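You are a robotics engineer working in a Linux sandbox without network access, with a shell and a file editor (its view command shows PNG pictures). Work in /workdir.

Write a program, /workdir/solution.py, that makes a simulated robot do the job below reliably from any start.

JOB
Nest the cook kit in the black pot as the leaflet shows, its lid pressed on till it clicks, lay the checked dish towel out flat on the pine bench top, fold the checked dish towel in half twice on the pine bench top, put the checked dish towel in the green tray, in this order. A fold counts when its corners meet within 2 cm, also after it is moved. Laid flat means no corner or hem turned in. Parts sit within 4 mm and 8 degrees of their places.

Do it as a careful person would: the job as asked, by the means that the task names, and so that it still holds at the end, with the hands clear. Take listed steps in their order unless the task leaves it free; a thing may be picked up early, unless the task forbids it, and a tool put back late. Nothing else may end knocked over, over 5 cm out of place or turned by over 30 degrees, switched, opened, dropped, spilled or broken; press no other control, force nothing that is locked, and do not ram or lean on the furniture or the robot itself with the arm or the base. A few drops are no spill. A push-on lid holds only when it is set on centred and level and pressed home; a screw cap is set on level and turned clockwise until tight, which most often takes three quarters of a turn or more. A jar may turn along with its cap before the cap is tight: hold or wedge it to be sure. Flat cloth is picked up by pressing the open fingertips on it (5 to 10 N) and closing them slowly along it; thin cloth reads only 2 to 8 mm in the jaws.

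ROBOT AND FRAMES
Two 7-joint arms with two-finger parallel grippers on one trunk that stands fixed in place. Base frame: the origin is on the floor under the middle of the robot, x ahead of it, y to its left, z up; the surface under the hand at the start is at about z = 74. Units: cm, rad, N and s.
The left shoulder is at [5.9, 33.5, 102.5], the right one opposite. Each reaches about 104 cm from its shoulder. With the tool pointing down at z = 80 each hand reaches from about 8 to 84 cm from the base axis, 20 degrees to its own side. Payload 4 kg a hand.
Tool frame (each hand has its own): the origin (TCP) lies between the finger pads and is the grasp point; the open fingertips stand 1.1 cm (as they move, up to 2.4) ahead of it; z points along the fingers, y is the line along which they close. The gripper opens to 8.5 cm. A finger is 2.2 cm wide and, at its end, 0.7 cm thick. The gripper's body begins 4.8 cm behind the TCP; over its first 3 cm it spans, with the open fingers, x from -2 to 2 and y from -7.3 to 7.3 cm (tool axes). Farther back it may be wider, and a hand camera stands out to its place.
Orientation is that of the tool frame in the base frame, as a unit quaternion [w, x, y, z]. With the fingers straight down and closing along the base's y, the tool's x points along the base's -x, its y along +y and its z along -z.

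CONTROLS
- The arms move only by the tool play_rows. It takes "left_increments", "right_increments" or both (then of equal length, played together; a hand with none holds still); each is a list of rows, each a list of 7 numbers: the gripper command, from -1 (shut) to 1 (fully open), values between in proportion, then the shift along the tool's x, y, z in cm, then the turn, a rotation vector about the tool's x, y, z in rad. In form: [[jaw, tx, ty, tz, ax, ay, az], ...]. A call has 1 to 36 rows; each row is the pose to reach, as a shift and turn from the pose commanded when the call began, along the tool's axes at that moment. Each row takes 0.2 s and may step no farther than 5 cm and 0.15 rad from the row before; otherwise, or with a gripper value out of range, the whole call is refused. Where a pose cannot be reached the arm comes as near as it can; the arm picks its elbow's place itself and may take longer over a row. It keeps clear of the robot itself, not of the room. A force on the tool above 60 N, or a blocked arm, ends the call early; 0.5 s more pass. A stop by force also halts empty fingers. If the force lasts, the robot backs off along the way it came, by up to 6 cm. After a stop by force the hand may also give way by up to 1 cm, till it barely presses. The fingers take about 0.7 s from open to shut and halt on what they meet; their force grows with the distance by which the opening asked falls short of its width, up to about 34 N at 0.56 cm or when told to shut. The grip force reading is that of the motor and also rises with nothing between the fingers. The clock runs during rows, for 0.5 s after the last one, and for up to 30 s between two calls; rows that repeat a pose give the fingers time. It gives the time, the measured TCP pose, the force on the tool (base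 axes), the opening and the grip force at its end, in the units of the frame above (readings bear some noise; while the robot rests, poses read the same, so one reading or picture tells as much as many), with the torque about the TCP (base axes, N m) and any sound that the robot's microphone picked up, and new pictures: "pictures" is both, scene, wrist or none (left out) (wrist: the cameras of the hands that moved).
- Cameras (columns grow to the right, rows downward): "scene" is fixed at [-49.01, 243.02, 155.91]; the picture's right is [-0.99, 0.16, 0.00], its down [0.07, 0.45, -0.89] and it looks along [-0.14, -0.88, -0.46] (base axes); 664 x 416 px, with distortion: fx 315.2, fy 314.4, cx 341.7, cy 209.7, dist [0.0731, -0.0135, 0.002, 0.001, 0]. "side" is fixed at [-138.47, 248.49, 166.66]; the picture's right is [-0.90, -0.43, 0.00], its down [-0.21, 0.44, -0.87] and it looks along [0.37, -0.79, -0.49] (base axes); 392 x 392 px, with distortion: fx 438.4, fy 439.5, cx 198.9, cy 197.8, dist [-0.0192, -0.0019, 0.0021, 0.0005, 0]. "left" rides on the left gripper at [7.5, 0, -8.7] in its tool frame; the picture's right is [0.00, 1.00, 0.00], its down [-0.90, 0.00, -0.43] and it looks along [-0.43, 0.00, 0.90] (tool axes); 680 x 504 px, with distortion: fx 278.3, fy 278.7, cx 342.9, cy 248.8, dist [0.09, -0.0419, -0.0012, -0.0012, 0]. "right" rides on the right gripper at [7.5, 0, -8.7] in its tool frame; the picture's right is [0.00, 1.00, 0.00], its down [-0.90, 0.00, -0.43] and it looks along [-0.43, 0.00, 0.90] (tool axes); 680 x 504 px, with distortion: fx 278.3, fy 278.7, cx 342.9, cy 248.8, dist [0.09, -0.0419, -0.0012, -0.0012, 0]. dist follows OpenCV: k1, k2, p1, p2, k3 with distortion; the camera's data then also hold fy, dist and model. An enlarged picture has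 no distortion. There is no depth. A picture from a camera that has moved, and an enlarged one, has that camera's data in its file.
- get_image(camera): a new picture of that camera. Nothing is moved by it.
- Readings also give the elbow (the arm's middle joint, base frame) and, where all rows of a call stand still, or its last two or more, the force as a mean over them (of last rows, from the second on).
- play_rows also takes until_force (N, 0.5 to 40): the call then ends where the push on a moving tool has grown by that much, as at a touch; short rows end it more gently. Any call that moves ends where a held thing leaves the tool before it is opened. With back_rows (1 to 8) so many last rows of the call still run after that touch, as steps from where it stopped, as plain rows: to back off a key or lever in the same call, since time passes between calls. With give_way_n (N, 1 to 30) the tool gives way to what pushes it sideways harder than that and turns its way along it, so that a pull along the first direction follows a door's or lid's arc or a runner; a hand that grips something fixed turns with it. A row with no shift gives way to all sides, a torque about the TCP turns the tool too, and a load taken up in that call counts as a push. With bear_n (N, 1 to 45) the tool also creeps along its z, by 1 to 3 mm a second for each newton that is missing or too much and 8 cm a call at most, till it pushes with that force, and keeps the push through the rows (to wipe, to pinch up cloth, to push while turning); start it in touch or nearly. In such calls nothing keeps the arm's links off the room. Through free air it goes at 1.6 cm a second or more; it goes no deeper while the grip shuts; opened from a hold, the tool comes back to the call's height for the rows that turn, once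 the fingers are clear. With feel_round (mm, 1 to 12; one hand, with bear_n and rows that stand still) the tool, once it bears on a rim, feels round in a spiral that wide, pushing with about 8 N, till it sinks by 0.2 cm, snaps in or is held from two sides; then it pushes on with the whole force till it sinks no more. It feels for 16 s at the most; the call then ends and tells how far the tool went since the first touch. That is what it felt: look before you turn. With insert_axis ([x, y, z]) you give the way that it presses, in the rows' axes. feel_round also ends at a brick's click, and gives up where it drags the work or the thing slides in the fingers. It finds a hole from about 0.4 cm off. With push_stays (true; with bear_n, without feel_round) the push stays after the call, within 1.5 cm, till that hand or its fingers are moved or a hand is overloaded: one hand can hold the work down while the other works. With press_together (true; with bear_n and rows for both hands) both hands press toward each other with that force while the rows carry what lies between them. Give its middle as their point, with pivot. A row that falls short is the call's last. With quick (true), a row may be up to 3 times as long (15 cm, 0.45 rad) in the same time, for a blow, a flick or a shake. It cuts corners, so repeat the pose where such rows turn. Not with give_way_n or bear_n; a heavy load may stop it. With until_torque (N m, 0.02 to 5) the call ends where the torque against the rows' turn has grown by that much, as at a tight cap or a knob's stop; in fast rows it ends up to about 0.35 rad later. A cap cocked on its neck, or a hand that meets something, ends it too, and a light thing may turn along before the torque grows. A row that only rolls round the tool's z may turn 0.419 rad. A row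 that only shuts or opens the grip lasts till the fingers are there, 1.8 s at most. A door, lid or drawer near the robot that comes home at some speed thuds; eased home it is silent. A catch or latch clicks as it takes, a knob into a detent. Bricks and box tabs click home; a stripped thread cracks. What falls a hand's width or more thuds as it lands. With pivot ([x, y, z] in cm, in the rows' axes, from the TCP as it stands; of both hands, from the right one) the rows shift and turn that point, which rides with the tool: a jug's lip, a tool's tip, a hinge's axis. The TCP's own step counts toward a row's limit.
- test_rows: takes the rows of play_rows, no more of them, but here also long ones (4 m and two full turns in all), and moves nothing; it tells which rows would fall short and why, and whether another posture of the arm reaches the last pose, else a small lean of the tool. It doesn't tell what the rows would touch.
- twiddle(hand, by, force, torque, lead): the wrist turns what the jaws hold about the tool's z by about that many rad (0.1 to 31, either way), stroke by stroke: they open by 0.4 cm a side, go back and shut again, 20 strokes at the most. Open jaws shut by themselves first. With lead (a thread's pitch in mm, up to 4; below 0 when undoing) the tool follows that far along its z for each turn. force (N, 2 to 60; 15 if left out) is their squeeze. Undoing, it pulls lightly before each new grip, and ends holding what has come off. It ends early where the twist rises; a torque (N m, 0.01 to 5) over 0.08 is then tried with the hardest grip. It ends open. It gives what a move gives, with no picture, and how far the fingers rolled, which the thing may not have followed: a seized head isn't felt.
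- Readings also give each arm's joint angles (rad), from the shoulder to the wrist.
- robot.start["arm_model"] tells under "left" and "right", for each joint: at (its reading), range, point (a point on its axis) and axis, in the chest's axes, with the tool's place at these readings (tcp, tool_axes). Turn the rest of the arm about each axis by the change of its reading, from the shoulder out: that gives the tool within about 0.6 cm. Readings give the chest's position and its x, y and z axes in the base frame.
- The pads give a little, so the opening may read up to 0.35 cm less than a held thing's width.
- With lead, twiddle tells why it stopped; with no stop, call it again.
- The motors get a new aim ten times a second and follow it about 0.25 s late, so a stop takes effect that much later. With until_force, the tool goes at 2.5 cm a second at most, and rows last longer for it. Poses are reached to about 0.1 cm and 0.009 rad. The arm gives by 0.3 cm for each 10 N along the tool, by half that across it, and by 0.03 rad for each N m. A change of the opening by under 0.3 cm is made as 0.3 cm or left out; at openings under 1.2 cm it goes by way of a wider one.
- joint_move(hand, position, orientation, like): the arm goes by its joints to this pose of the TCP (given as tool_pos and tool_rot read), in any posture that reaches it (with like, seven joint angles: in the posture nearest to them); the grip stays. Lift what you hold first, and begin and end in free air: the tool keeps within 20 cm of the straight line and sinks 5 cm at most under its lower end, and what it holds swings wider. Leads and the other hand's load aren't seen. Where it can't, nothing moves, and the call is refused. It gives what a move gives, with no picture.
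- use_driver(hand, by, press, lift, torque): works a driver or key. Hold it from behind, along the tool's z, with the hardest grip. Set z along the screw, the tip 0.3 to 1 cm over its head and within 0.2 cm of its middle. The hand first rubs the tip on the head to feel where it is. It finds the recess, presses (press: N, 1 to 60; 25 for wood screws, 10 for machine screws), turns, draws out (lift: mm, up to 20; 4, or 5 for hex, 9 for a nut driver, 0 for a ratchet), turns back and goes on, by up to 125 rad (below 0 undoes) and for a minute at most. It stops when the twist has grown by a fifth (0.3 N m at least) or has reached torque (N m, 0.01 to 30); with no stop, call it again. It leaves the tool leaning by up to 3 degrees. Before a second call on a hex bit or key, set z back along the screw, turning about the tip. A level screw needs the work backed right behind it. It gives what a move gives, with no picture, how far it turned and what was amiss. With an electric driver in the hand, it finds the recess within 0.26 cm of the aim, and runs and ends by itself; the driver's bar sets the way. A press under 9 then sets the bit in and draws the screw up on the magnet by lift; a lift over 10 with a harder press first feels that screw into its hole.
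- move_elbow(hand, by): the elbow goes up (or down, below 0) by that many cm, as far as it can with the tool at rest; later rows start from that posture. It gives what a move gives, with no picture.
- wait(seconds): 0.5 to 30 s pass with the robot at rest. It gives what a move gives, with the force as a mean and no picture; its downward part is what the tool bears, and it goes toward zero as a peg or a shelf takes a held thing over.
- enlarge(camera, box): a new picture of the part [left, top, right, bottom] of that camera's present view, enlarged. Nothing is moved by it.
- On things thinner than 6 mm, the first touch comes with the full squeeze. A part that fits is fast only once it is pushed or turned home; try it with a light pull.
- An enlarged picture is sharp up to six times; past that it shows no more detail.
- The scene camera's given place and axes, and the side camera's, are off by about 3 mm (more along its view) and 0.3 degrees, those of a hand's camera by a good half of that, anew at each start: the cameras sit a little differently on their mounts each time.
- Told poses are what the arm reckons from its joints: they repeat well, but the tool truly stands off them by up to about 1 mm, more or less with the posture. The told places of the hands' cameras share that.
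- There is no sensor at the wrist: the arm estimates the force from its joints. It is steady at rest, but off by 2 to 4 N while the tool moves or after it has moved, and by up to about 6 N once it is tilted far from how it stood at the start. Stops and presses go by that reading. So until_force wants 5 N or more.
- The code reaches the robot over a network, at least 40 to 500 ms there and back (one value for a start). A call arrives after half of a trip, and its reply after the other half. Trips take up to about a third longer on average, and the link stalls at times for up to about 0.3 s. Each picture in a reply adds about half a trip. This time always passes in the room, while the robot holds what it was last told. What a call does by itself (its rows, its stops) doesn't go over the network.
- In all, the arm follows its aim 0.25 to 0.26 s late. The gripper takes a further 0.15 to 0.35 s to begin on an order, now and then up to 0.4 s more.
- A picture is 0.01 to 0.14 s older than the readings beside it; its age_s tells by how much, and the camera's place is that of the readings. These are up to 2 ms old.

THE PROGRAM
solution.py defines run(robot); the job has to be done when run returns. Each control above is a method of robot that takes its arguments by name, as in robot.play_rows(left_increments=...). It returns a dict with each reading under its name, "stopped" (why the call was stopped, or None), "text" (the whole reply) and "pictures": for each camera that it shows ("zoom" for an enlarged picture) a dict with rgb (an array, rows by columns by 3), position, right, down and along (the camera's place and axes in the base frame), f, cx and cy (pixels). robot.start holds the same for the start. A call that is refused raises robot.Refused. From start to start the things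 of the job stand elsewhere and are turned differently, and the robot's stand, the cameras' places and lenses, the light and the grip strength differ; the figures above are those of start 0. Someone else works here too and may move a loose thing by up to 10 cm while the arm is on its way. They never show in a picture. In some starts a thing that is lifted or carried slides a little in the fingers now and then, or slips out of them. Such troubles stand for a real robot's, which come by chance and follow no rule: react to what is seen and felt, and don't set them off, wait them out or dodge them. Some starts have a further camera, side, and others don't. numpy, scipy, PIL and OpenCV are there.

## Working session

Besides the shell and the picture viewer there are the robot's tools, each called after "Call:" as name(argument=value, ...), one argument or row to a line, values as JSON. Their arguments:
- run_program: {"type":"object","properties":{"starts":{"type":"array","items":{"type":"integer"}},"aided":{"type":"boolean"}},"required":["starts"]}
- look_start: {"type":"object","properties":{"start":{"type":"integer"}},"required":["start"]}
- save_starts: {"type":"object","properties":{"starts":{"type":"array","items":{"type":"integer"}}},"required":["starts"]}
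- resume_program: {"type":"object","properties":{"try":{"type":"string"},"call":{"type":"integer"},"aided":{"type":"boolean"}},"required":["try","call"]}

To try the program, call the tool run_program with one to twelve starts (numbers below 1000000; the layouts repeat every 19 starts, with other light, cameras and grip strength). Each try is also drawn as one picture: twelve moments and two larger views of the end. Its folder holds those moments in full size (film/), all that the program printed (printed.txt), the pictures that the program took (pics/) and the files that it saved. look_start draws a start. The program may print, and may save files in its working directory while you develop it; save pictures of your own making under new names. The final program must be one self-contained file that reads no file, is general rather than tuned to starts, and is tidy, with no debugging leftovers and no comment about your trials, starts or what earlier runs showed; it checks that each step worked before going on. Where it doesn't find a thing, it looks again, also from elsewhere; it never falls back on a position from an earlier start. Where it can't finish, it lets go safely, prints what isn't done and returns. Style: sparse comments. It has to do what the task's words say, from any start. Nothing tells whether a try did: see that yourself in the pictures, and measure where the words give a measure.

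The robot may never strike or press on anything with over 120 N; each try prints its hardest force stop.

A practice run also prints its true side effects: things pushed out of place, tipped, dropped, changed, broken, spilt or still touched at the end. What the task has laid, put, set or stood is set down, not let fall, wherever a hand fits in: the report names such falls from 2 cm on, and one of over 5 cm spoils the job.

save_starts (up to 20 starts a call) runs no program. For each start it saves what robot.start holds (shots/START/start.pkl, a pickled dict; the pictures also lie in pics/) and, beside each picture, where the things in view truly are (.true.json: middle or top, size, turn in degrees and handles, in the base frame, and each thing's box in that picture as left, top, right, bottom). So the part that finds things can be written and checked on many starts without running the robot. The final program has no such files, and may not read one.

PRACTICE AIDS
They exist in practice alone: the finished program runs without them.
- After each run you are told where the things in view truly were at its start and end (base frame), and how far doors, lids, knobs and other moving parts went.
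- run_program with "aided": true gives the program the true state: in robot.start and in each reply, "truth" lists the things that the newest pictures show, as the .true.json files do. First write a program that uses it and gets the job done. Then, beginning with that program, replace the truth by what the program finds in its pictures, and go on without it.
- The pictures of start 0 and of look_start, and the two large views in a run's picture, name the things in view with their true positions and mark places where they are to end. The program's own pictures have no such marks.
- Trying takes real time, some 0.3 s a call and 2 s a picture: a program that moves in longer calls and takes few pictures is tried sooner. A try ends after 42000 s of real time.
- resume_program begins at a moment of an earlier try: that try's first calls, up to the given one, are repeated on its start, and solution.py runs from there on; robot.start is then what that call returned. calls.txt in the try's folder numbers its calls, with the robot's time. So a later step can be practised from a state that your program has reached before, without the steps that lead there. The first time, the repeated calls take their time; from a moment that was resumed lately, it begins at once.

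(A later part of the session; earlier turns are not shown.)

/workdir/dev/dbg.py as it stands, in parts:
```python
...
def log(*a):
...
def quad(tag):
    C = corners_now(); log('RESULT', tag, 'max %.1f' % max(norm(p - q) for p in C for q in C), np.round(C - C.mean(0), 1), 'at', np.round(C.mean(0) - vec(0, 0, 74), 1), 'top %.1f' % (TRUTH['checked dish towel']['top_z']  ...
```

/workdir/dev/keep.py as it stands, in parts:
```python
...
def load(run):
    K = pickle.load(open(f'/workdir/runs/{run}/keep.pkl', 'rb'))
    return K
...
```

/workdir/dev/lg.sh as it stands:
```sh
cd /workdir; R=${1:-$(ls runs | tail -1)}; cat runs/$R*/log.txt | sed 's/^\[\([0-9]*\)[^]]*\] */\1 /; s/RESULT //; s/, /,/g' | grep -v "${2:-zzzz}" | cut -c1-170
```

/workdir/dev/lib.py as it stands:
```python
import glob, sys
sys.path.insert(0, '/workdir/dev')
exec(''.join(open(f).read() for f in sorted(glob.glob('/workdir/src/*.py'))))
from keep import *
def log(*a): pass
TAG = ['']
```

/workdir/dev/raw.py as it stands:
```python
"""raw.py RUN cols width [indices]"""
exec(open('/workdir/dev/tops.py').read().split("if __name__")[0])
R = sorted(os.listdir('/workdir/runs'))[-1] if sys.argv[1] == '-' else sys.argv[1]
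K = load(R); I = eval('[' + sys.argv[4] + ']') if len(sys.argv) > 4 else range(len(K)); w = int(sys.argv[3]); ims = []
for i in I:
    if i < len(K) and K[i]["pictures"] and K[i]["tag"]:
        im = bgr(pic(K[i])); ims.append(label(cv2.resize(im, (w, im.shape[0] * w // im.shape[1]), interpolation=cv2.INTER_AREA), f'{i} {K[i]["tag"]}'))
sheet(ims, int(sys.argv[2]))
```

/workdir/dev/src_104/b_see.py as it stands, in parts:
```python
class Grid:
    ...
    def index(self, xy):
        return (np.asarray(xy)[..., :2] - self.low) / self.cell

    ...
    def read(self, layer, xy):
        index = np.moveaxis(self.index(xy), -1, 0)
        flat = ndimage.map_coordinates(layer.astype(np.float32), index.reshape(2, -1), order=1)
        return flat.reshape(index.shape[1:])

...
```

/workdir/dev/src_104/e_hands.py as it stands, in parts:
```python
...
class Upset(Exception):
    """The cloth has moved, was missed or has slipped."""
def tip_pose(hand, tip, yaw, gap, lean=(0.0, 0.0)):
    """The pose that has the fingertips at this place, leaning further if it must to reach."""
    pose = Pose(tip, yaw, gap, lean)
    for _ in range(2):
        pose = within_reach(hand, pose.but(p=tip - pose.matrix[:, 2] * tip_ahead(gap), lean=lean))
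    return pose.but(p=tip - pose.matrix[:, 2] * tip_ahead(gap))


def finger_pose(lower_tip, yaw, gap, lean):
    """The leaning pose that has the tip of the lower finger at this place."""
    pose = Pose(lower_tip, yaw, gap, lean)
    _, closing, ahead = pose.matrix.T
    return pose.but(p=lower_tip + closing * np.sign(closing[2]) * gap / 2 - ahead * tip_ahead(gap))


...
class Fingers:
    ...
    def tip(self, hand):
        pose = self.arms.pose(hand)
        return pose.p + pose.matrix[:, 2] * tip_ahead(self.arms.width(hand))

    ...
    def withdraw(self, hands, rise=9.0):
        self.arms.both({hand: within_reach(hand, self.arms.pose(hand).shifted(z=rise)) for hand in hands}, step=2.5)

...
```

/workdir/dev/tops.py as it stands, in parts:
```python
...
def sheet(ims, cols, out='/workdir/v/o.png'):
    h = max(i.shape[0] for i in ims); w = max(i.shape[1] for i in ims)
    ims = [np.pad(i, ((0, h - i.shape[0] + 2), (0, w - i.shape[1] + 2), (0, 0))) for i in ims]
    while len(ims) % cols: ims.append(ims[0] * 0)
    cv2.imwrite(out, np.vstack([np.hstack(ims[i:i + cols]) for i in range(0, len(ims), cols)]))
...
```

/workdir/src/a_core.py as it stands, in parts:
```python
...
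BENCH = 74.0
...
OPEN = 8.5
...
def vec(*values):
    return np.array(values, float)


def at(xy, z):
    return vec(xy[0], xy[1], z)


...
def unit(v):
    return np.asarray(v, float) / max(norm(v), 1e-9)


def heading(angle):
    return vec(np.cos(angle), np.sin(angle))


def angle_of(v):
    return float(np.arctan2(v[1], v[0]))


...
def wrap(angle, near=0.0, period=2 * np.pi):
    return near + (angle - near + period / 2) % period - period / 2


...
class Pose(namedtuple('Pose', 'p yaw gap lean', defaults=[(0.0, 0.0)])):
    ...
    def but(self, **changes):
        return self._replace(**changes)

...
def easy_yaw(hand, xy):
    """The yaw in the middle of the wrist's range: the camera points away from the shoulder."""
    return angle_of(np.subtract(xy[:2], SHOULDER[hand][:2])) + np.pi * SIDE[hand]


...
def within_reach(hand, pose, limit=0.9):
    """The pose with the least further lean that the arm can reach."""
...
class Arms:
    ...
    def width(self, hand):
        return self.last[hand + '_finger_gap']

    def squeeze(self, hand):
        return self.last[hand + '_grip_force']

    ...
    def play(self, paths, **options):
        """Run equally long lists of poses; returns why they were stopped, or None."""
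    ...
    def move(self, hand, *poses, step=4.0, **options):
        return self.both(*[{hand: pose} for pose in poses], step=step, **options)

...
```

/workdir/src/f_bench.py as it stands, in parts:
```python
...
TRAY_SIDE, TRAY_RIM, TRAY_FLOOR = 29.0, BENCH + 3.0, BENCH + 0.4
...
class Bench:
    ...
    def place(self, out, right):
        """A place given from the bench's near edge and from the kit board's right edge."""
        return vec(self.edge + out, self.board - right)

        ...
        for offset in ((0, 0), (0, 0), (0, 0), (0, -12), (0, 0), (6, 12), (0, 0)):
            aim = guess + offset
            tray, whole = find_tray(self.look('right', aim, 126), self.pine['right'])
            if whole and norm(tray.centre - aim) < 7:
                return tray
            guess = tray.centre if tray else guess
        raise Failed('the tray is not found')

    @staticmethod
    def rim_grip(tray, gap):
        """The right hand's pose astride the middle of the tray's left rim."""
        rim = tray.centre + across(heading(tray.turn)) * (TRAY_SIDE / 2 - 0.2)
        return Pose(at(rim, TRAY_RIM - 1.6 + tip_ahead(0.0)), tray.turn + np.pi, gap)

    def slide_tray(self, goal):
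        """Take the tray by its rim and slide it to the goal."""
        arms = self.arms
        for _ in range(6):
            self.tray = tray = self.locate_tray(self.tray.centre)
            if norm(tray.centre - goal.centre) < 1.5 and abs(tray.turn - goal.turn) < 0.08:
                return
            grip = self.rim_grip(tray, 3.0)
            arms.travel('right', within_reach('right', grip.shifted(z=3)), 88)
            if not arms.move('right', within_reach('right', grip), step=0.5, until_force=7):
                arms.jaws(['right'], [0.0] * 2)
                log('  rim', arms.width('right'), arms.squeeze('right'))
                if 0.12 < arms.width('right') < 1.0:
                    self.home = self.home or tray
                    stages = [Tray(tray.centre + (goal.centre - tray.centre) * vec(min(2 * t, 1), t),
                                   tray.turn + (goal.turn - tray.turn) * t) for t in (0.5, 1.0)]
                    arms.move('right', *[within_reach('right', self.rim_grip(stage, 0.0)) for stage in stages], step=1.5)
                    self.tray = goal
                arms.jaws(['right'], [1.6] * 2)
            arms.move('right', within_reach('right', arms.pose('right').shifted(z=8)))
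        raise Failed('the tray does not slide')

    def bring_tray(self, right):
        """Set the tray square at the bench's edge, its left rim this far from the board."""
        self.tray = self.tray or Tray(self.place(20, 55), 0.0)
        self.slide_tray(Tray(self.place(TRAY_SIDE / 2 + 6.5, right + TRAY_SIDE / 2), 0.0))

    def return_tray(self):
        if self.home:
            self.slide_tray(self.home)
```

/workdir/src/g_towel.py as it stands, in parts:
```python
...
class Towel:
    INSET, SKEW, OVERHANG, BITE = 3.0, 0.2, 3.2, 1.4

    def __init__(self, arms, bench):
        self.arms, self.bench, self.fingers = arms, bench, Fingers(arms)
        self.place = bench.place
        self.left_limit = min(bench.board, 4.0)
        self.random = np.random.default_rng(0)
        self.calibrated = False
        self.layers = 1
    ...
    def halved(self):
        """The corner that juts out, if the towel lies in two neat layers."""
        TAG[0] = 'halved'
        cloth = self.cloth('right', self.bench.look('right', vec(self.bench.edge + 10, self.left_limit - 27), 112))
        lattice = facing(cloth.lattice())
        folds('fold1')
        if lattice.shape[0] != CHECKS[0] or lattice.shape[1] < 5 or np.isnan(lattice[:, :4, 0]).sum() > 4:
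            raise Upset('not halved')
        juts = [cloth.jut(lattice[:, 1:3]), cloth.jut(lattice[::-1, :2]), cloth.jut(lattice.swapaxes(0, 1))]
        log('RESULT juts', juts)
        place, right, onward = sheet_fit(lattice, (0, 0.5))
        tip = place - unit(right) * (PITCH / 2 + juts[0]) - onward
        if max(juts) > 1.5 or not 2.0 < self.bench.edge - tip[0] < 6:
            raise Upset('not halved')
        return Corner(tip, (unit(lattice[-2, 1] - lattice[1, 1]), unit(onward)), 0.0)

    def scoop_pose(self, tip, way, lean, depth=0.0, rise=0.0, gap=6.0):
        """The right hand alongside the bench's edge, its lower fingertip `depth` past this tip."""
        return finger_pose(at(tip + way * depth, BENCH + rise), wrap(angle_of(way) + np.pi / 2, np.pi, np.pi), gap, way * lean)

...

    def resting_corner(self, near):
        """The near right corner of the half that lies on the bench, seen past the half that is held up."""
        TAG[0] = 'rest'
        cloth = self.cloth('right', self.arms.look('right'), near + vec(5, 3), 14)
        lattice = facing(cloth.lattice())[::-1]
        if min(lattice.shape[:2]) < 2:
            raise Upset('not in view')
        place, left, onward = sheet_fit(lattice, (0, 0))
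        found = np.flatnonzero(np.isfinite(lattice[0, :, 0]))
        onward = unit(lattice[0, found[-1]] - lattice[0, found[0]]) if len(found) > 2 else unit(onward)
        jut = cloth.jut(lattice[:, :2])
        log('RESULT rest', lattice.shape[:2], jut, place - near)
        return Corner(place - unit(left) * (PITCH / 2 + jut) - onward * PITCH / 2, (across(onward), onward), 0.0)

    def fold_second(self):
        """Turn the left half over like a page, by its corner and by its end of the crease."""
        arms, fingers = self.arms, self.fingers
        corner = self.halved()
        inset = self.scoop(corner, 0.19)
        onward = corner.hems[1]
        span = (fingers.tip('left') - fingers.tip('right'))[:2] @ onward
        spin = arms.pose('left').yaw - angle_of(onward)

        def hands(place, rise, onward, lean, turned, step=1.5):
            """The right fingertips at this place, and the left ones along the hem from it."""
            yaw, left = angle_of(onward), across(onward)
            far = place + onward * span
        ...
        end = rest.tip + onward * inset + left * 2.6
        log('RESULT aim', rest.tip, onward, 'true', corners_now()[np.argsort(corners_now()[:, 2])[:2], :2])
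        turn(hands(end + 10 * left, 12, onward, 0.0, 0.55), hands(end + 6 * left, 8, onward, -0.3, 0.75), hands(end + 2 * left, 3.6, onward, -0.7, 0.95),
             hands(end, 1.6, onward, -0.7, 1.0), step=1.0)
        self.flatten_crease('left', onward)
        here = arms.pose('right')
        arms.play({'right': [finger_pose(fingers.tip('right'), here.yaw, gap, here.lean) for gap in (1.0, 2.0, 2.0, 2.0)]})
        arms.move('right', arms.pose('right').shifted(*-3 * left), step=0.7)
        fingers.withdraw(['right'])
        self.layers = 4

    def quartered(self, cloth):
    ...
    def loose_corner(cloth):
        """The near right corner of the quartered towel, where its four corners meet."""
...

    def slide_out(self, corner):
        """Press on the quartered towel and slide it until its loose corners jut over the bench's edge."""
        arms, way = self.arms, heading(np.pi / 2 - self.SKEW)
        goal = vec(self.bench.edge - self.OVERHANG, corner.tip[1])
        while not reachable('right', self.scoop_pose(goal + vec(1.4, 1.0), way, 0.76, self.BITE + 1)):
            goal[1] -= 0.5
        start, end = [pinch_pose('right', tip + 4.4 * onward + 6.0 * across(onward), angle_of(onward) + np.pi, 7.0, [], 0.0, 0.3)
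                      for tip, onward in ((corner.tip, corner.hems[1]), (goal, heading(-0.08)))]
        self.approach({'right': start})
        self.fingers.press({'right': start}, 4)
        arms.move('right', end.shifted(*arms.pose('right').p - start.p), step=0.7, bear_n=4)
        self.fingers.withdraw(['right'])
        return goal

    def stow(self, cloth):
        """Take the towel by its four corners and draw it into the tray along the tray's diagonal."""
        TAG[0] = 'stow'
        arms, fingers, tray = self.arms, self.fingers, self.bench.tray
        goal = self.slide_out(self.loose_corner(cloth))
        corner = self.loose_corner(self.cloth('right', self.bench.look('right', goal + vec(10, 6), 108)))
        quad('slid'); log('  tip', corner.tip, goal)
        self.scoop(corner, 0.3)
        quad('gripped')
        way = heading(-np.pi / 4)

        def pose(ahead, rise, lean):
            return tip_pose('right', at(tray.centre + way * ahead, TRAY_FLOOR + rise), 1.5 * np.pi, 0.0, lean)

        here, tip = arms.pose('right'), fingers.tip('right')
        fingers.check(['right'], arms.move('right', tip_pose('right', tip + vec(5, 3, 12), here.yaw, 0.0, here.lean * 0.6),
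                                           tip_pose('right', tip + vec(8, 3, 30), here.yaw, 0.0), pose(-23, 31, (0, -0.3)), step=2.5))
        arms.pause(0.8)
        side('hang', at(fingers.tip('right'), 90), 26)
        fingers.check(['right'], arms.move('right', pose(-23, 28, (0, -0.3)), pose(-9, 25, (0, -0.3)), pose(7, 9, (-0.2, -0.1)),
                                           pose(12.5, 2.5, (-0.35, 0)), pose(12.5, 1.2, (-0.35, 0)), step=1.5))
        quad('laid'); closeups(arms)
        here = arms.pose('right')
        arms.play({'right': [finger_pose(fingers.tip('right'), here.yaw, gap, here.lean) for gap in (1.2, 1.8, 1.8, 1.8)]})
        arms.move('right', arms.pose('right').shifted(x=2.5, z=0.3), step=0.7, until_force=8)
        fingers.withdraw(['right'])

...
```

View /workdir/v/o.png

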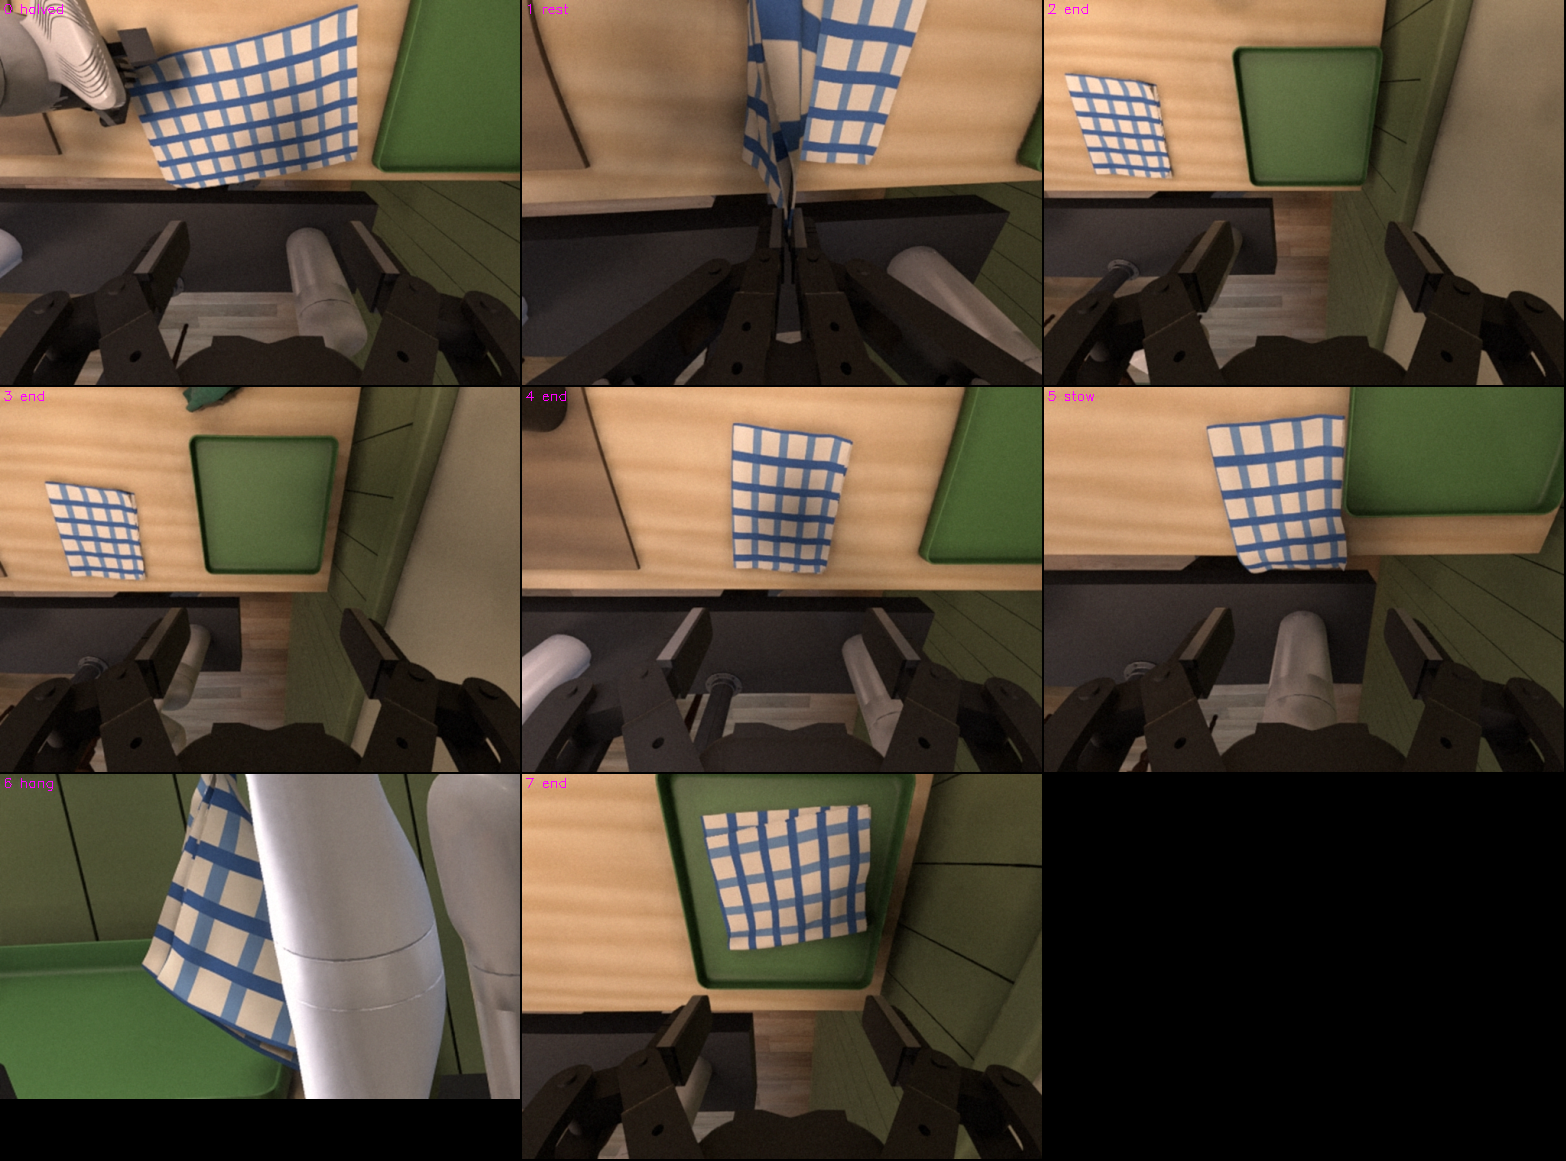

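```bash
cd /workdir && cat dev/crop.py dev/tagsheet.py; for s in 124 125 126 127 129 132 134 135; do echo == $s; sh dev/lg.sh 104_start$s pick | grep -E "fold1 bot|corner grip|quartered max" | cut -c1-150; done; python3 - <<'E'
exec(open('/workdir/dev/tops.py').read().split("if __name__")[0])
K=load('105_start132'); ims=[]
for i,box in ((0,(170,170,330,290)),(1,(270,200,430,320)),(4,(330,150,490,270)),(5,(330,160,490,280))):
    im=bgr(pic(K[i]))[box[1]:box[3],box[0]:box[2]]; ims.append(cv2.resize(im,(640,480),interpolation=cv2.INTER_CUBIC))
sheet(ims,2)
E
```

```text
"""crop.py cols scale l t r b RUN:i ..."""
exec(open('/workdir/dev/tops.py').read().split("if __name__")[0])
import glob
cols, sc = int(sys.argv[1]), float(sys.argv[2]); l, t, r, b = map(float, sys.argv[3:7]); ims = []
for x in sys.argv[7:]:
    R, I = x.split(':'); R = os.path.basename(sorted(glob.glob('/workdir/runs/' + R + '*'))[-1]); K = load(R)
    for i in eval('[' + I + ']'):
        im = bgr(pic(K[i])); h, w = im.shape[:2]; im = im[int(t * h):int(b * h), int(l * w):int(r * w)]
        ims.append(label(cv2.resize(im, None, fx=sc, fy=sc, interpolation=cv2.INTER_AREA), f'{R[:3]}:{i} {K[i]["tag"]}'))
sheet(ims, cols)
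"""tagsheet.py RUNPREFIX starts tag:occurrence,... width cols [crop l t r b]"""
exec(open('/workdir/dev/tops.py').read().split("if __name__")[0])
A = sys.argv; ims = []; w = int(A[4]); crop = list(map(float, A[6:10])) or [0, 0, 1, 1]
for n in A[2].split(','):
    K = load(A[1] + '_start' + n)
    for spec in A[3].split(','):
        tag, k = spec.split(':'); I = [i for i, e in enumerate(K) if e['tag'] == tag and e['pictures']]
        try: i = I[int(k)]
        except IndexError: ims.append(np.zeros((10, 10, 3), np.uint8)); continue
        im = bgr(pic(K[i])); h, ww = im.shape[:2]; im = im[int(crop[1] * h):int(crop[3] * h), int(crop[0] * ww):int(crop[2] * ww)]
        ims.append(label(cv2.resize(im, (w, im.shape[0] * w // im.shape[1]), interpolation=cv2.INTER_AREA), f'{n} {i} {tag}'))
sheet(ims, int(A[5]))
== 124
293 fold1 bottom-top L [-0.2,1.3,-0.8] R [0.2,-0.9,-1.3]
296 corner grip 1.94 0.25 40.70
313 quartered max 2.8 [[0.0,-1.3,0.2],[-0.6,0.8,0.2],[-0.3,-0.8,-1.0],[0.7,1.4,0.5]] at [36.7,-24.0,1.0] top 3.2
== 125
525 fold1 bottom-top L [-0.1,0.6,-2.2] R [0.6,0.4,-0.4]
528 corner grip 1.30 0.29 16.20
545 quartered max 1.2 [[-0.0,-0.1,0.6],[0.4,0.0,-0.5],[-0.1,-0.1,-0.1],[-0.3,0.0,0.0]] at [26.2,-21.8,1.0] top 2.5
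== 126
245 fold1 bottom-top L [0.0,0.1,-0.4] R [0.6,-0.1,-0.4]
248 corner grip 1.78 0.32 13.90
265 quartered max 2.1 [[-0.5,0.4,-0.5],[0.0,-0.5,-0.4],[0.5,-0.2,1.2],[0.0,0.1,-0.5]] at [30.1,-22.0,0.6] top 1.9
== 127
460 fold1 bottom-top L [0.3,-0.6,-0.7] R [0.8,-0.7,-0.2]
463 corner grip 1.49 0.28 14.50
479 quartered max 1.5 [[0.4,-0.1,-0.4],[-0.1,0.3,0.5],[-0.1,-0.8,0.2],[-0.2,0.6,-0.2]] at [25.8,-21.8,0.5] top 2.4
== 129
499 fold1 bottom-top L [0.3,0.7,-0.5] R [0.1,0.3,-0.1]
502 corner grip 1.73 0.31 14.10
519 quartered max 2.7 [[-0.6,-0.1,-0.8],[0.2,-0.4,0.0],[0.8,0.2,1.5],[-0.5,0.2,-0.8]] at [25.4,-24.8,1.0] top 2.6
== 132
251 fold1 bottom-top L [0.5,0.5,-0.9] R [0.0,0.0,-0.2]
254 corner grip 1.65 0.32 10.40
271 quartered max 2.8 [[-0.8,0.0,-0.7],[0.4,-0.5,0.0],[1.1,0.4,1.4],[-0.6,0.1,-0.8]] at [26.2,-22.2,0.9] top 2.3
== 134
262 fold1 bottom-top L [0.2,-0.3,-0.2] R [-1.1,-2.2,-1.1]
265 corner grip 1.48 0.23 23.90
282 quartered max 2.2 [[-0.1,-0.8,0.7],[0.7,0.7,0.0],[-0.2,-0.1,-1.4],[-0.3,0.2,0.7]] at [31.9,-23.1,1.5] top 2.2
== 135
306 fold1 bottom-top L [0.6,-0.6,-0.4] R [0.6,-0.9,0.0]
309 corner grip 1.64 0.28 9.20
326 quartered max 2.2 [[0.2,-0.1,-0.6],[0.1,0.2,0.7],[-0.1,-1.0,0.4],[-0.1,1.0,-0.6]] at [36.6,-22.3,0.7] top 2.2
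```

View /workdir/v/o.png

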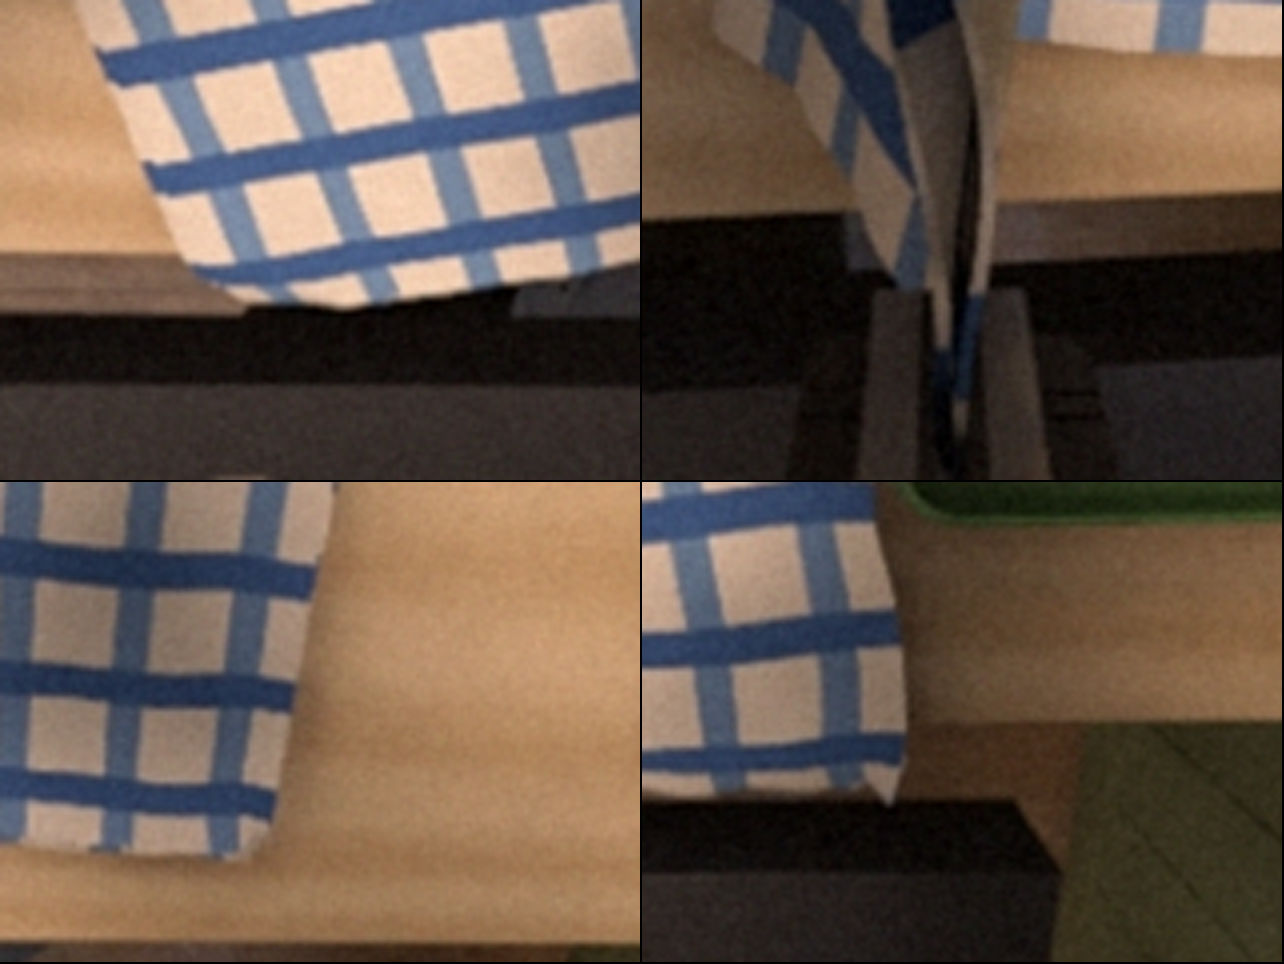

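```bash
cd /workdir && python3 - <<'E'
exec(open('/workdir/dev/tops.py').read().split("if __name__")[0])
for R,E in (('103_start120',22),('104_start124',32),('104_start125',22),('104_start126',27),('104_start127',22),('104_start129',22),('104_start132',22),('104_start133',22),('104_start134',27),('104_start135',32),('105_start132',22)):
    K=load(R)
    def C(e): return np.array([t for t in e['truth'] if t['name']=='checked dish towel'][0]['own_corners'])
    I=[i for i,e in enumerate(K) if e['tag']=='halved']
    if not I: continue
    c=C(K[I[-1]]); L=np.argsort(-c[:,1])[:2]
    F=[i for i in range(I[-1]) if K[i]['tag']=='state']
    print(R,'corner',L,np.round(c[L]-[E,0,74],1).tolist(),'flat z',np.round(C(K[F[-1]])[L,2]-74,1) if F else '', 'others', np.round(np.delete(C(K[F[-1]])[:,2],L)-74,1) if F else '')
E
```

```text
103_start120 corner [2 1] [[-3.3, -6.7, -1.4], [-2.8, -7.0, -1.5]] flat z  others 
104_start124 corner [0 3] [[-2.7, -6.9, -2.1], [-2.5, -8.2, -1.3]] flat z [0.2 1. ] others [1.  0.6]
104_start125 corner [0 3] [[-3.3, -5.1, -1.4], [-3.2, -5.7, 0.8]] flat z [0.3 1.2] others [2.3 0.9]
104_start126 corner [2 1] [[-2.8, -5.4, -2.3], [-2.8, -5.5, -1.9]] flat z [0.2 0.1] others [0.6 0.4]
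104_start127 corner [2 1] [[-3.5, -5.4, 0.9], [-3.2, -6.0, 0.2]] flat z [0.7 0.1] others [0.6 0.1]
104_start129 corner [2 1] [[-3.0, -7.2, -1.8], [-3.3, -7.9, -1.3]] flat z [0.6 0.3] others [0.1 0.1]
104_start132 corner [2 1] [[-2.0, -6.4, -2.3], [-2.5, -6.9, -1.4]] flat z [1.  0.1] others [0.3 0.3]
104_start133 corner [0 3] [[-2.6, -8.5, -2.4], [-3.0, -8.9, -1.8]] flat z [1.5 0.1] others [0.4 0.2]
104_start134 corner [0 3] [[-3.2, -5.4, -0.9], [-3.0, -5.7, -1.1]] flat z [0.3 0.1] others [0.9 0.3]
104_start135 corner [2 1] [[-3.4, -4.8, -0.8], [-2.8, -5.4, -1.2]] flat z [0.1 0.5] others [0.3 0.1]
105_start132 corner [2 1] [[-2.4, -5.3, -1.6], [-2.6, -6.0, -0.9]] flat z  others 
```

```bash
cd /workdir && python3 - <<'E'
p='src/g_towel.py'; s=open(p).read()
s=s.replace("3.0, 0.2, 3.2, 1.4","3.0, 0.2, 3.0, 2.2")
a=s.index("    def scoop_pose(self"); b=s.index("    def resting_corner")
s=s[:a]+'''    @staticmethod
    def scoop_pose(spot, way, lean, depth=0.0, rise=0.0, gap=OPEN, out=0.0):
        """The right hand alongside the bench's edge, its lower fingertip `depth` past this spot."""
        lower_tip = at(spot + way * depth - (out, 0), BENCH + rise)
        return finger_pose(lower_tip, wrap(angle_of(way) + np.pi / 2, np.pi, np.pi), gap, way * lean)

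    def scoop(self, corner, way, lean, thinnest):
        """Slip a finger under all layers of a jutting corner and grip them; returns how far from the near hem."""
        arms, onward, bite = self.arms, corner.hems[1], self.BITE
        for attempt in range(3):
            inset = (self.bench.edge - 1.4 - 0.3 * attempt - corner.tip[0] - way[0] * bite) / onward[0]
            pose = partial(self.scoop_pose, corner.tip + onward * inset, way, lean - 0.07 * attempt)
            low = 0.5 * attempt - 4.2
            arms.move('right', within_reach('right', pose(0, 10).but(lean=way * 0.4)), within_reach('right', pose(-1.2, 1)), step=3.0)
            if arms.move('right', pose(-1.2, low), pose(bite, low), step=0.6, until_force=8):
                arms.move('right', pose(-1.5, -1), pose(-1.5, 3), step=1.0)
                continue
            lifting = [pose(bite - 0.9 * t ** 2, low - (low + 0.5) * t, OPEN - 2.5 * t, 0.4 * t ** 2) for t in np.arange(1, 7) / 6]
            closing = [pose(bite - 0.9 + t, 1.6 * t - 0.5, 6 - 6 * t, 0.4 - 0.4 * t) for t in np.minimum(np.arange(1, 12) / 7, 1)]
            arms.play({'right': lifting + closing})
            log('RESULT corner grip', inset, arms.width('right'), arms.squeeze('right'))
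            if arms.width('right') > thinnest:
                return inset
            break
        raise Upset('missed')

    def pat_down(self, tip, outward, level):
        """Brush a curled corner outward and press it flat."""
        arms = self.arms
        yaw = wrap(angle_of(outward), easy_yaw('right', tip), np.pi)

        def pose(inset, rise):
            return tip_pose('right', at(tip - outward * inset, level + rise), yaw, 0.0)

        arms.move('right', pose(4.5, 6), pose(4.5, 1.5), step=2.0)
        arms.move('right', pose(1.3, 1.1), pose(1.1, -0.3), step=0.5, until_force=7)
        self.fingers.withdraw(['right'])

'''+s[b:]
s=s.replace("inset = self.scoop(corner, 0.19)","inset = self.scoop(corner, heading(self.SKEW - np.pi / 2), 0.8, 0.19)")
s=s.replace("or not 2.0 < self.bench.edge - tip[0] < 6","or not 1.8 < self.bench.edge - tip[0] < 5")
s=s.replace("""        fingers.withdraw(['right'])
        self.layers = 4
""","""        fingers.withdraw(['right'], 5)
        quad('released')
        self.pat_down(rest.tip, -unit(left + onward), BENCH)
        self.layers = 4
""")
s=s.replace("arms, way = self.arms, heading(np.pi / 2 - self.SKEW)\n","arms = self.arms\n")
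s=s.replace("self.scoop_pose(goal + vec(1.4, 1.0), way, 0.76, self.BITE + 1))","self.scoop_pose(goal + (0.8, 0), way, 0.88, self.BITE, 1.0, 0.0))")
s=s.replace("def slide_out(self, corner):","def slide_out(self, corner, way):")
s=s.replace("goal = vec(self.bench.edge - self.OVERHANG, corner.tip[1])","goal = vec(self.bench.edge - self.OVERHANG - 0.3, corner.tip[1])")
s=s.replace("""        goal = self.slide_out(self.loose_corner(cloth))
""","""        way = heading(np.pi / 2 - 0.14)
        goal = self.slide_out(self.loose_corner(cloth), way)
""")
s=s.replace("self.scoop(corner, 0.3)","self.scoop(corner, way, 0.88, 0.3)")
open(p,'w').write(s)
p='src/f_bench.py'; s=open(p).read()
s=s.replace("self.place(TRAY_SIDE / 2 + 6.5, right","self.place(TRAY_SIDE / 2 + 8.5, right"); open(p,'w').write(s)
E
sh mk.sh dev/t_v4.py
```

```text
(no output)
```

Call:
resume_program(
  try="104_start132",
  call=244,
  aided=true,
)

```text
start 132: the program ran to its end; ended at 615 s after 61 calls; force stops 0; side effects: camp tray was pushed out of place; pressed on wallx- with the arm or base; picture: runs/106_start132/film.png
truly, at the start (base frame, cm): windscreen ring middle [53.1, 37.2, 77.7], turned -139.0 degrees; brass dish middle [30.1, 36.0, 75.9], turned 127.0 degrees; purple can stove middle [41.5, 34.5, 77.2], turned -90.0 degrees; orange flame cover middle [41.3, 17.5, 76.7], turned -90.0 degrees; white fuel measure middle [49.1, 27.2, 75.7], turned -150.0 degrees; billy lid middle [27.4, 17.7, 76.3], turned -96.0 degrees; checked dish towel middle [52.7, -5.8, 76.5], its own corners [[53.0, -19.5, 74.1], [48.2, -8.9, 74.1], [60.0, 5.4, 74.1], [53.4, -9.5, 79.6]], 17% lying open; pine bench top top [61.5, -10.5, 74.0], turned 90.0 degrees; camp tray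 top [42.2, -45.7, 74.4], turned -85.0 degrees; cook kit board middle [42.5, 26.0, 75.0], turned -90.0 degrees; black billy pot middle [52.3, 18.8, 78.8], turned -90.0 degrees
truly, at the end (base frame, cm): billy lid middle [52.3, 19.0, 83.4], turned -92.0 degrees; checked dish towel middle [29.9, -24.6, 74.4], its own corners [[19.1, -32.4, 73.2], [19.5, -32.1, 74.2], [19.1, -32.3, 74.8], [19.3, -32.2, 72.8]], 26% lying open; pine bench top top [61.5, -10.5, 74.0], turned 90.0 degrees; camp tray top [44.6, -53.5, 74.4], turned -90.0 degrees; cook kit board middle [42.5, 26.0, 75.0], turned -90.0 degrees; black billy pot middle [52.3, 19.0, 78.8], turned -90.0 degrees; green tray middle [44.6, -53.5, 75.5], turned -90.0 degrees
<run_path>.Upset: missed
```

```bash
cd /workdir && sh dev/lg.sh "" pick; python3 dev/raw.py - 3 420 0,1,4,5,6,7; sh dev/lg.sh 104_start130 pick | sed -n 1,200p | grep -n -A60 -m1 "can stove" | cut -c1-150; sh dev/lg.sh 104_start124 pick | grep -A24 -m1 "can stove" | cut -c1-150
```

```text
8 fold1 bottom-top L [0.0,0.7,-0.6] R [0.2,-0.1,-0.1]
8 juts [0.22,-0.08,-0.06]
11 corner grip 0.98 0.24 25.70
14 rest [3.0,4.0] -0.11 [1.6,0.4]
16 aim [26.82,-23.33] [1.0,-0.07] true [[26.9,-23.1],[26.8,-22.9]]
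25 released max 1.7 [[-0.3,-0.1,-0.5],[0.3,0.2,0.2],[0.4,-0.0,1.0],[-0.3,-0.0,-0.7]] at [27.2,-23.1,0.8] top 2.2
31 tray [38.7,-57.3] [29.4,28.6] 0.00 true [38.6,-56.9,74.4] -90.00
34 rim 0.32 21.70
39 tray [44.7,-53.7] [28.6,28.6] 0.00 true [44.6,-53.5,74.4] -90.00
42 end towel 27,-23,0.2 28,-23,0.7 28,-23,1.4 27,-23,0.1 0.26 top 2.2 sides 0.2 0.9 0.7 1.4
43 end max 1.4 [[-0.3,-0.2,-0.4],[0.3,0.2,0.1],[0.3,0.0,0.8],[-0.3,0.0,-0.5]] at [27.2,-23.1,0.6] top 2.2
43 loose [4.0,5.0] 20
51 loose [4.0,5.0] 20
52 slid max 2.0 [[-0.1,-0.1,-0.5],[0.2,0.1,0.5],[-0.1,-0.0,1.0],[0.1,0.0,-1.0]] at [19.2,-32.2,-0.2] top 2.1
52 tip [18.96,-32.49] [18.45,-32.66]
53 !! stopped in row 8 (right hand): the arm was blocked (upper arm on something outside); the commanded pose is now the measured one
54 !! stopped in row 2 (right hand): the arm was blocked (upper arm on something outside); the commanded pose is now the measured one
55 !! stopped in row 2 (right hand): the arm was blocked (upper arm on something outside); the commanded pose is now the measured one
56 !! stopped in row 2 (right hand): the arm was blocked (upper arm on something outside); the commanded pose is now the measured one
57 !! right hand out of reach,approached as far as the arm can: row 2 (row 2: joint 4 at its end (1 is at the shoulder); short by 0.6 cm and 0.017 rad)
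57 !! stopped in row 2 (right hand): the arm was blocked; the commanded pose is now the measured one
58 !! right hand out of reach,approached as far as the arm can: row 2 (row 2: joint 4 at its end (1 is at the shoulder); short by 1.0 cm and 0.035 rad)
58 !! stopped in row 2 (right hand): the arm was blocked (upper arm on something outside); the commanded pose is now the measured one
59 !! stopped in row 6 (right hand): the arm was blocked (upper arm on something outside); the commanded pose is now the measured one
60 !! right hand out of reach,approached as far as the arm can: row 4 (row 4: joint 4 at its end (1 is at the shoulder); short by 0.5 cm and 0.017 rad)
60 !! stopped in row 4 (right hand): the arm was blocked (upper arm on something outside); the commanded pose is now the measured one
61 !! right hand out of reach,approached as far as the arm can: row 2 (row 2: joint 4 at its end (1 is at the shoulder); short by 1.0 cm and 0.052 rad)
61 !! stopped in row 2 (right hand): the arm was blocked (upper arm on something outside); the commanded pose is now the measured one
61 Traceback (most recent call last):
  File "solution.py",line 1794,in run
    body(SPY[0])
    ~~~~^^^^^^^^
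  File "solution.py",line 1903,in body
    t.stow(cloth)
    ~~~~~~^^^^^^^
  File "solution.py",line 1696,in stow
    self.scoop(corner,way,0.88,0.3)
    ~~~~~~~~~~^^^^^^^^^^^^^^^^^^^^^^^^
  File "solution.py",line 1585,in scoop
    raise Upset('missed')
<run_path>.Upset: missed

15:55 locate can stove [-0.16,-0.3] 0.65 74.90 0.86
16-58 hover [-0.2,0.05] 0.55 true [0.16,0.3] yaw 2.85 [0.0,0.0]
17-62 width 4.60 17.10
18-64 pot [-0.08,-0.01] 0.63 true [0.06,0.25]
19-65 width 4.60 17.20
20-69 lowered 0.10
21-73 inspect pot [-0.05,-0.23] part [0.07,-0.27] 0.66 true [0.2,-0.1] 0.05 dish [0.11,-0.02] [0.1,0.0]
22-76 hover [-0.35,0.31] 0.65 true [0.18,0.4] yaw 2.73 [0.0,0.0]
23-80 locate can stove [-18.34,7.31] 0.09 74.90 0.00
24-88 locate can stove [-0.04,0.24] 0.61 74.90 0.87
25-91 hover [-0.78,-0.4] 0.62 true [0.04,-0.24] yaw 2.74 [0.0,0.0]
26-94 locate can stove [0.25,-1.02] 0.56 74.90 0.03
27-102 locate can stove [-0.3,0.09] 0.60 74.90 0.87
28-105 hover [-0.52,-0.15] 0.63 true [0.3,-0.09] yaw 2.73 [0.0,0.0]
29-109 width 4.76 18.60
30-111 pot [-0.56,-0.55] 0.60 true [-0.46,-0.3]
31-112 width 4.76 17.60
32-114 lowered -0.06
33-118 inspect pot [-0.08,-0.22] part [0.73,0.34] 0.67 true [0.8,0.2] 0.05 dish [-0.18,-0.24] [0.1,0.0]
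34-121 hover [-0.31,-0.03] 0.66 true [0.25,0.28] yaw 2.75 [0.0,0.0]
35-125 width 4.76 16.60
36-127 pot [0.04,0.12] 0.61 true [0.18,0.32]
37-128 width 4.76 16.50
38-133 lowered 0.04
39-137 inspect pot [-0.08,-0.19] part [-0.08,-0.3] 0.64 true [0.0,-0.1] 0.05 dish [0.17,-0.04] [0.1,0.0]
40-140 hover [-0.4,0.19] 0.66 true [0.16,0.38] yaw 2.73 [0.0,0.0]
41-144 locate can stove [-0.08,0.16] 0.65 74.90 0.14
42-147 hover [-0.3,-0.27] 0.62 true [0.08,-0.16] yaw 2.74 [0.0,0.0]
43-151 width 4.68 17.60
44-153 pot [-0.04,0.02] 0.60 true [0.08,0.19]
45-154 width 4.68 17.70
46-155 lowered 0.00
47-159 inspect pot [-0.08,-0.19] part [0.01,-0.31] 0.65 true [0.1,-0.1] 0.05 dish [0.16,-0.06] [0.1,0.0]
48-159 kit FAILED the can stove is not nested
49-161 bench 22.00 6.96 0.88 0.36 pot says [22.12,6.91]
50-164 tray [43.44,-43.29] [28.57,28.86] 10.01 true [43.0,-43.5,74.4] -80.00
51-167 rim 0.28 32.40
52-172 tray [39.0,-61.7] [28.4,29.0] 0.00 true [38.6,-61.6,74.4] -90.00
53-175 state towel 56,-25,0.1 50,-18,0.1 58,-2,0.1 61,-15,1.7 0.19 top 7.3 sides 11.6 8.8 18.2 13.7
54-175 sees [2.0,2.0] 3
55-183 pinched l 0.36/20
56-190 tip towel 28,-15,0.3 40,-6,0.1 39,14,21.5 43,9,3.1 0.25 top 24.2 sides 28.3 14.9 29.5 19.7
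57-197 pinched r 0.44/7
58-198 pinched r 0.36/37
59-201 span 49.47
60-201 stretched towel 43,-47,35.0 43,-24,15.0 43,2,32.8 43,-11,17.2 0.13 top 36.3 sides 40.0 30.0 32.2 20.5
61-208 tips towel 30,-46,5.9 47,-26,1.2 31,-3,0.9 44,-11,0.8 0.41 top 7.2 sides 38.2 26.6 28.3 15.5
62-208 tips 0.09
63-211 shift [0.17,0.17] 1.00
64-216 pinched l 0.20/26
65-218 lay 1 1 37.22 plain
66-226 lay 1 1 plain 0.94 top 1.4 42.8 32.0 43.1 35.3
67-229 state towel 64,-41,1.1 32,-40,0.1 29,3,1.0 64,2,0.6 0.94 top 1.4 sides 42.8 32.0 43.1 35.3
68-229 sees [9.0,11.0] 93
69-229 faults 12 3 [0.09,0.09,0.22,0.13]
70-231 shift [-0.71,-0.21] 0.99
71-232 shift [-0.08,0.13] 0.98
72-237 pinched l 0.28/10 r 0.16/22
73-238 pinched l 0.24/36 r 0.16/22
74-239 !! stopped in row 21 (right hand): the held thing left the tool; the commanded pose is now the measured one
75-239 UPSET stopped in row 21 (right hand): the held thing left the tool; the commanded pose is now the measured one
54 locate can stove [-0.1,-0.0] 0.82 74.90 0.93
57 hover [-0.02,0.01] 0.71 true [0.1,0.0] yaw 2.85 [0.0,0.0]
61 width 4.65 18.40
62 !! stopped in row 7 (left hand): the held thing left the tool; the commanded pose is now the measured one
68 inspect pot [-0.1,0.07] part [-0.27,-1.2] 0.36 true [3.6,8.3] 0.15 dish [-0.28,0.03] [-0.1,0.0]
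70 locate can stove [-23.24,-2.09] 0.24 74.90 0.00
82 kit FAILED the can stove is not nested
84 bench 31.75 1.96 1.11 0.33 pot says [31.7,2.16]
87 tray [53.06,-47.45] [29.26,28.88] -10.18 true [52.7,-47.8,74.4] -100.00
90 rim 0.28 36.30
95 tray [48.8,-66.6] [29.2,28.8] 0.00 true [48.5,-66.6,74.4] -90.00
98 state towel 62,-32,0.1 56,-23,0.1 66,-8,0.1 73,-15,0.2 0.22 top 6.8 sides 20.4 11.1 17.4 9.6
98 sees [4.0,2.0] 5
106 pinched l 0.20/8
107 pinched l 0.17/41
114 tip towel 52,-14,0.1 41,-24,0.6 45,-3,1.9 48,11,19.7 0.35 top 22.5 sides 31.9 14.6 20.8 23.2
121 pinched r 0.17/41
125 span 47.62
125 stretched towel 49,-34,19.8 51,-48,21.5 48,-14,8.0 53,-0,31.5 0.13 top 35.2 sides 35.9 14.6 37.3 27.5
132 tips towel 51,-39,0.3 46,-52,1.2 58,-11,0.1 38,-5,0.1 0.53 top 6.4 sides 36.5 13.7 42.6 21.3
132 tips 0.10
135 shift [-0.04,-0.04] 1.00
140 pinched l 0.28/19
142 lay 1 1 37.32 back
148 !! left hand out of reach,approached as far as the arm can: row 8 (row 8: joint 4 at its end (1 is at the shoulder); short by 0.2 cm and 0.0 rad)
```

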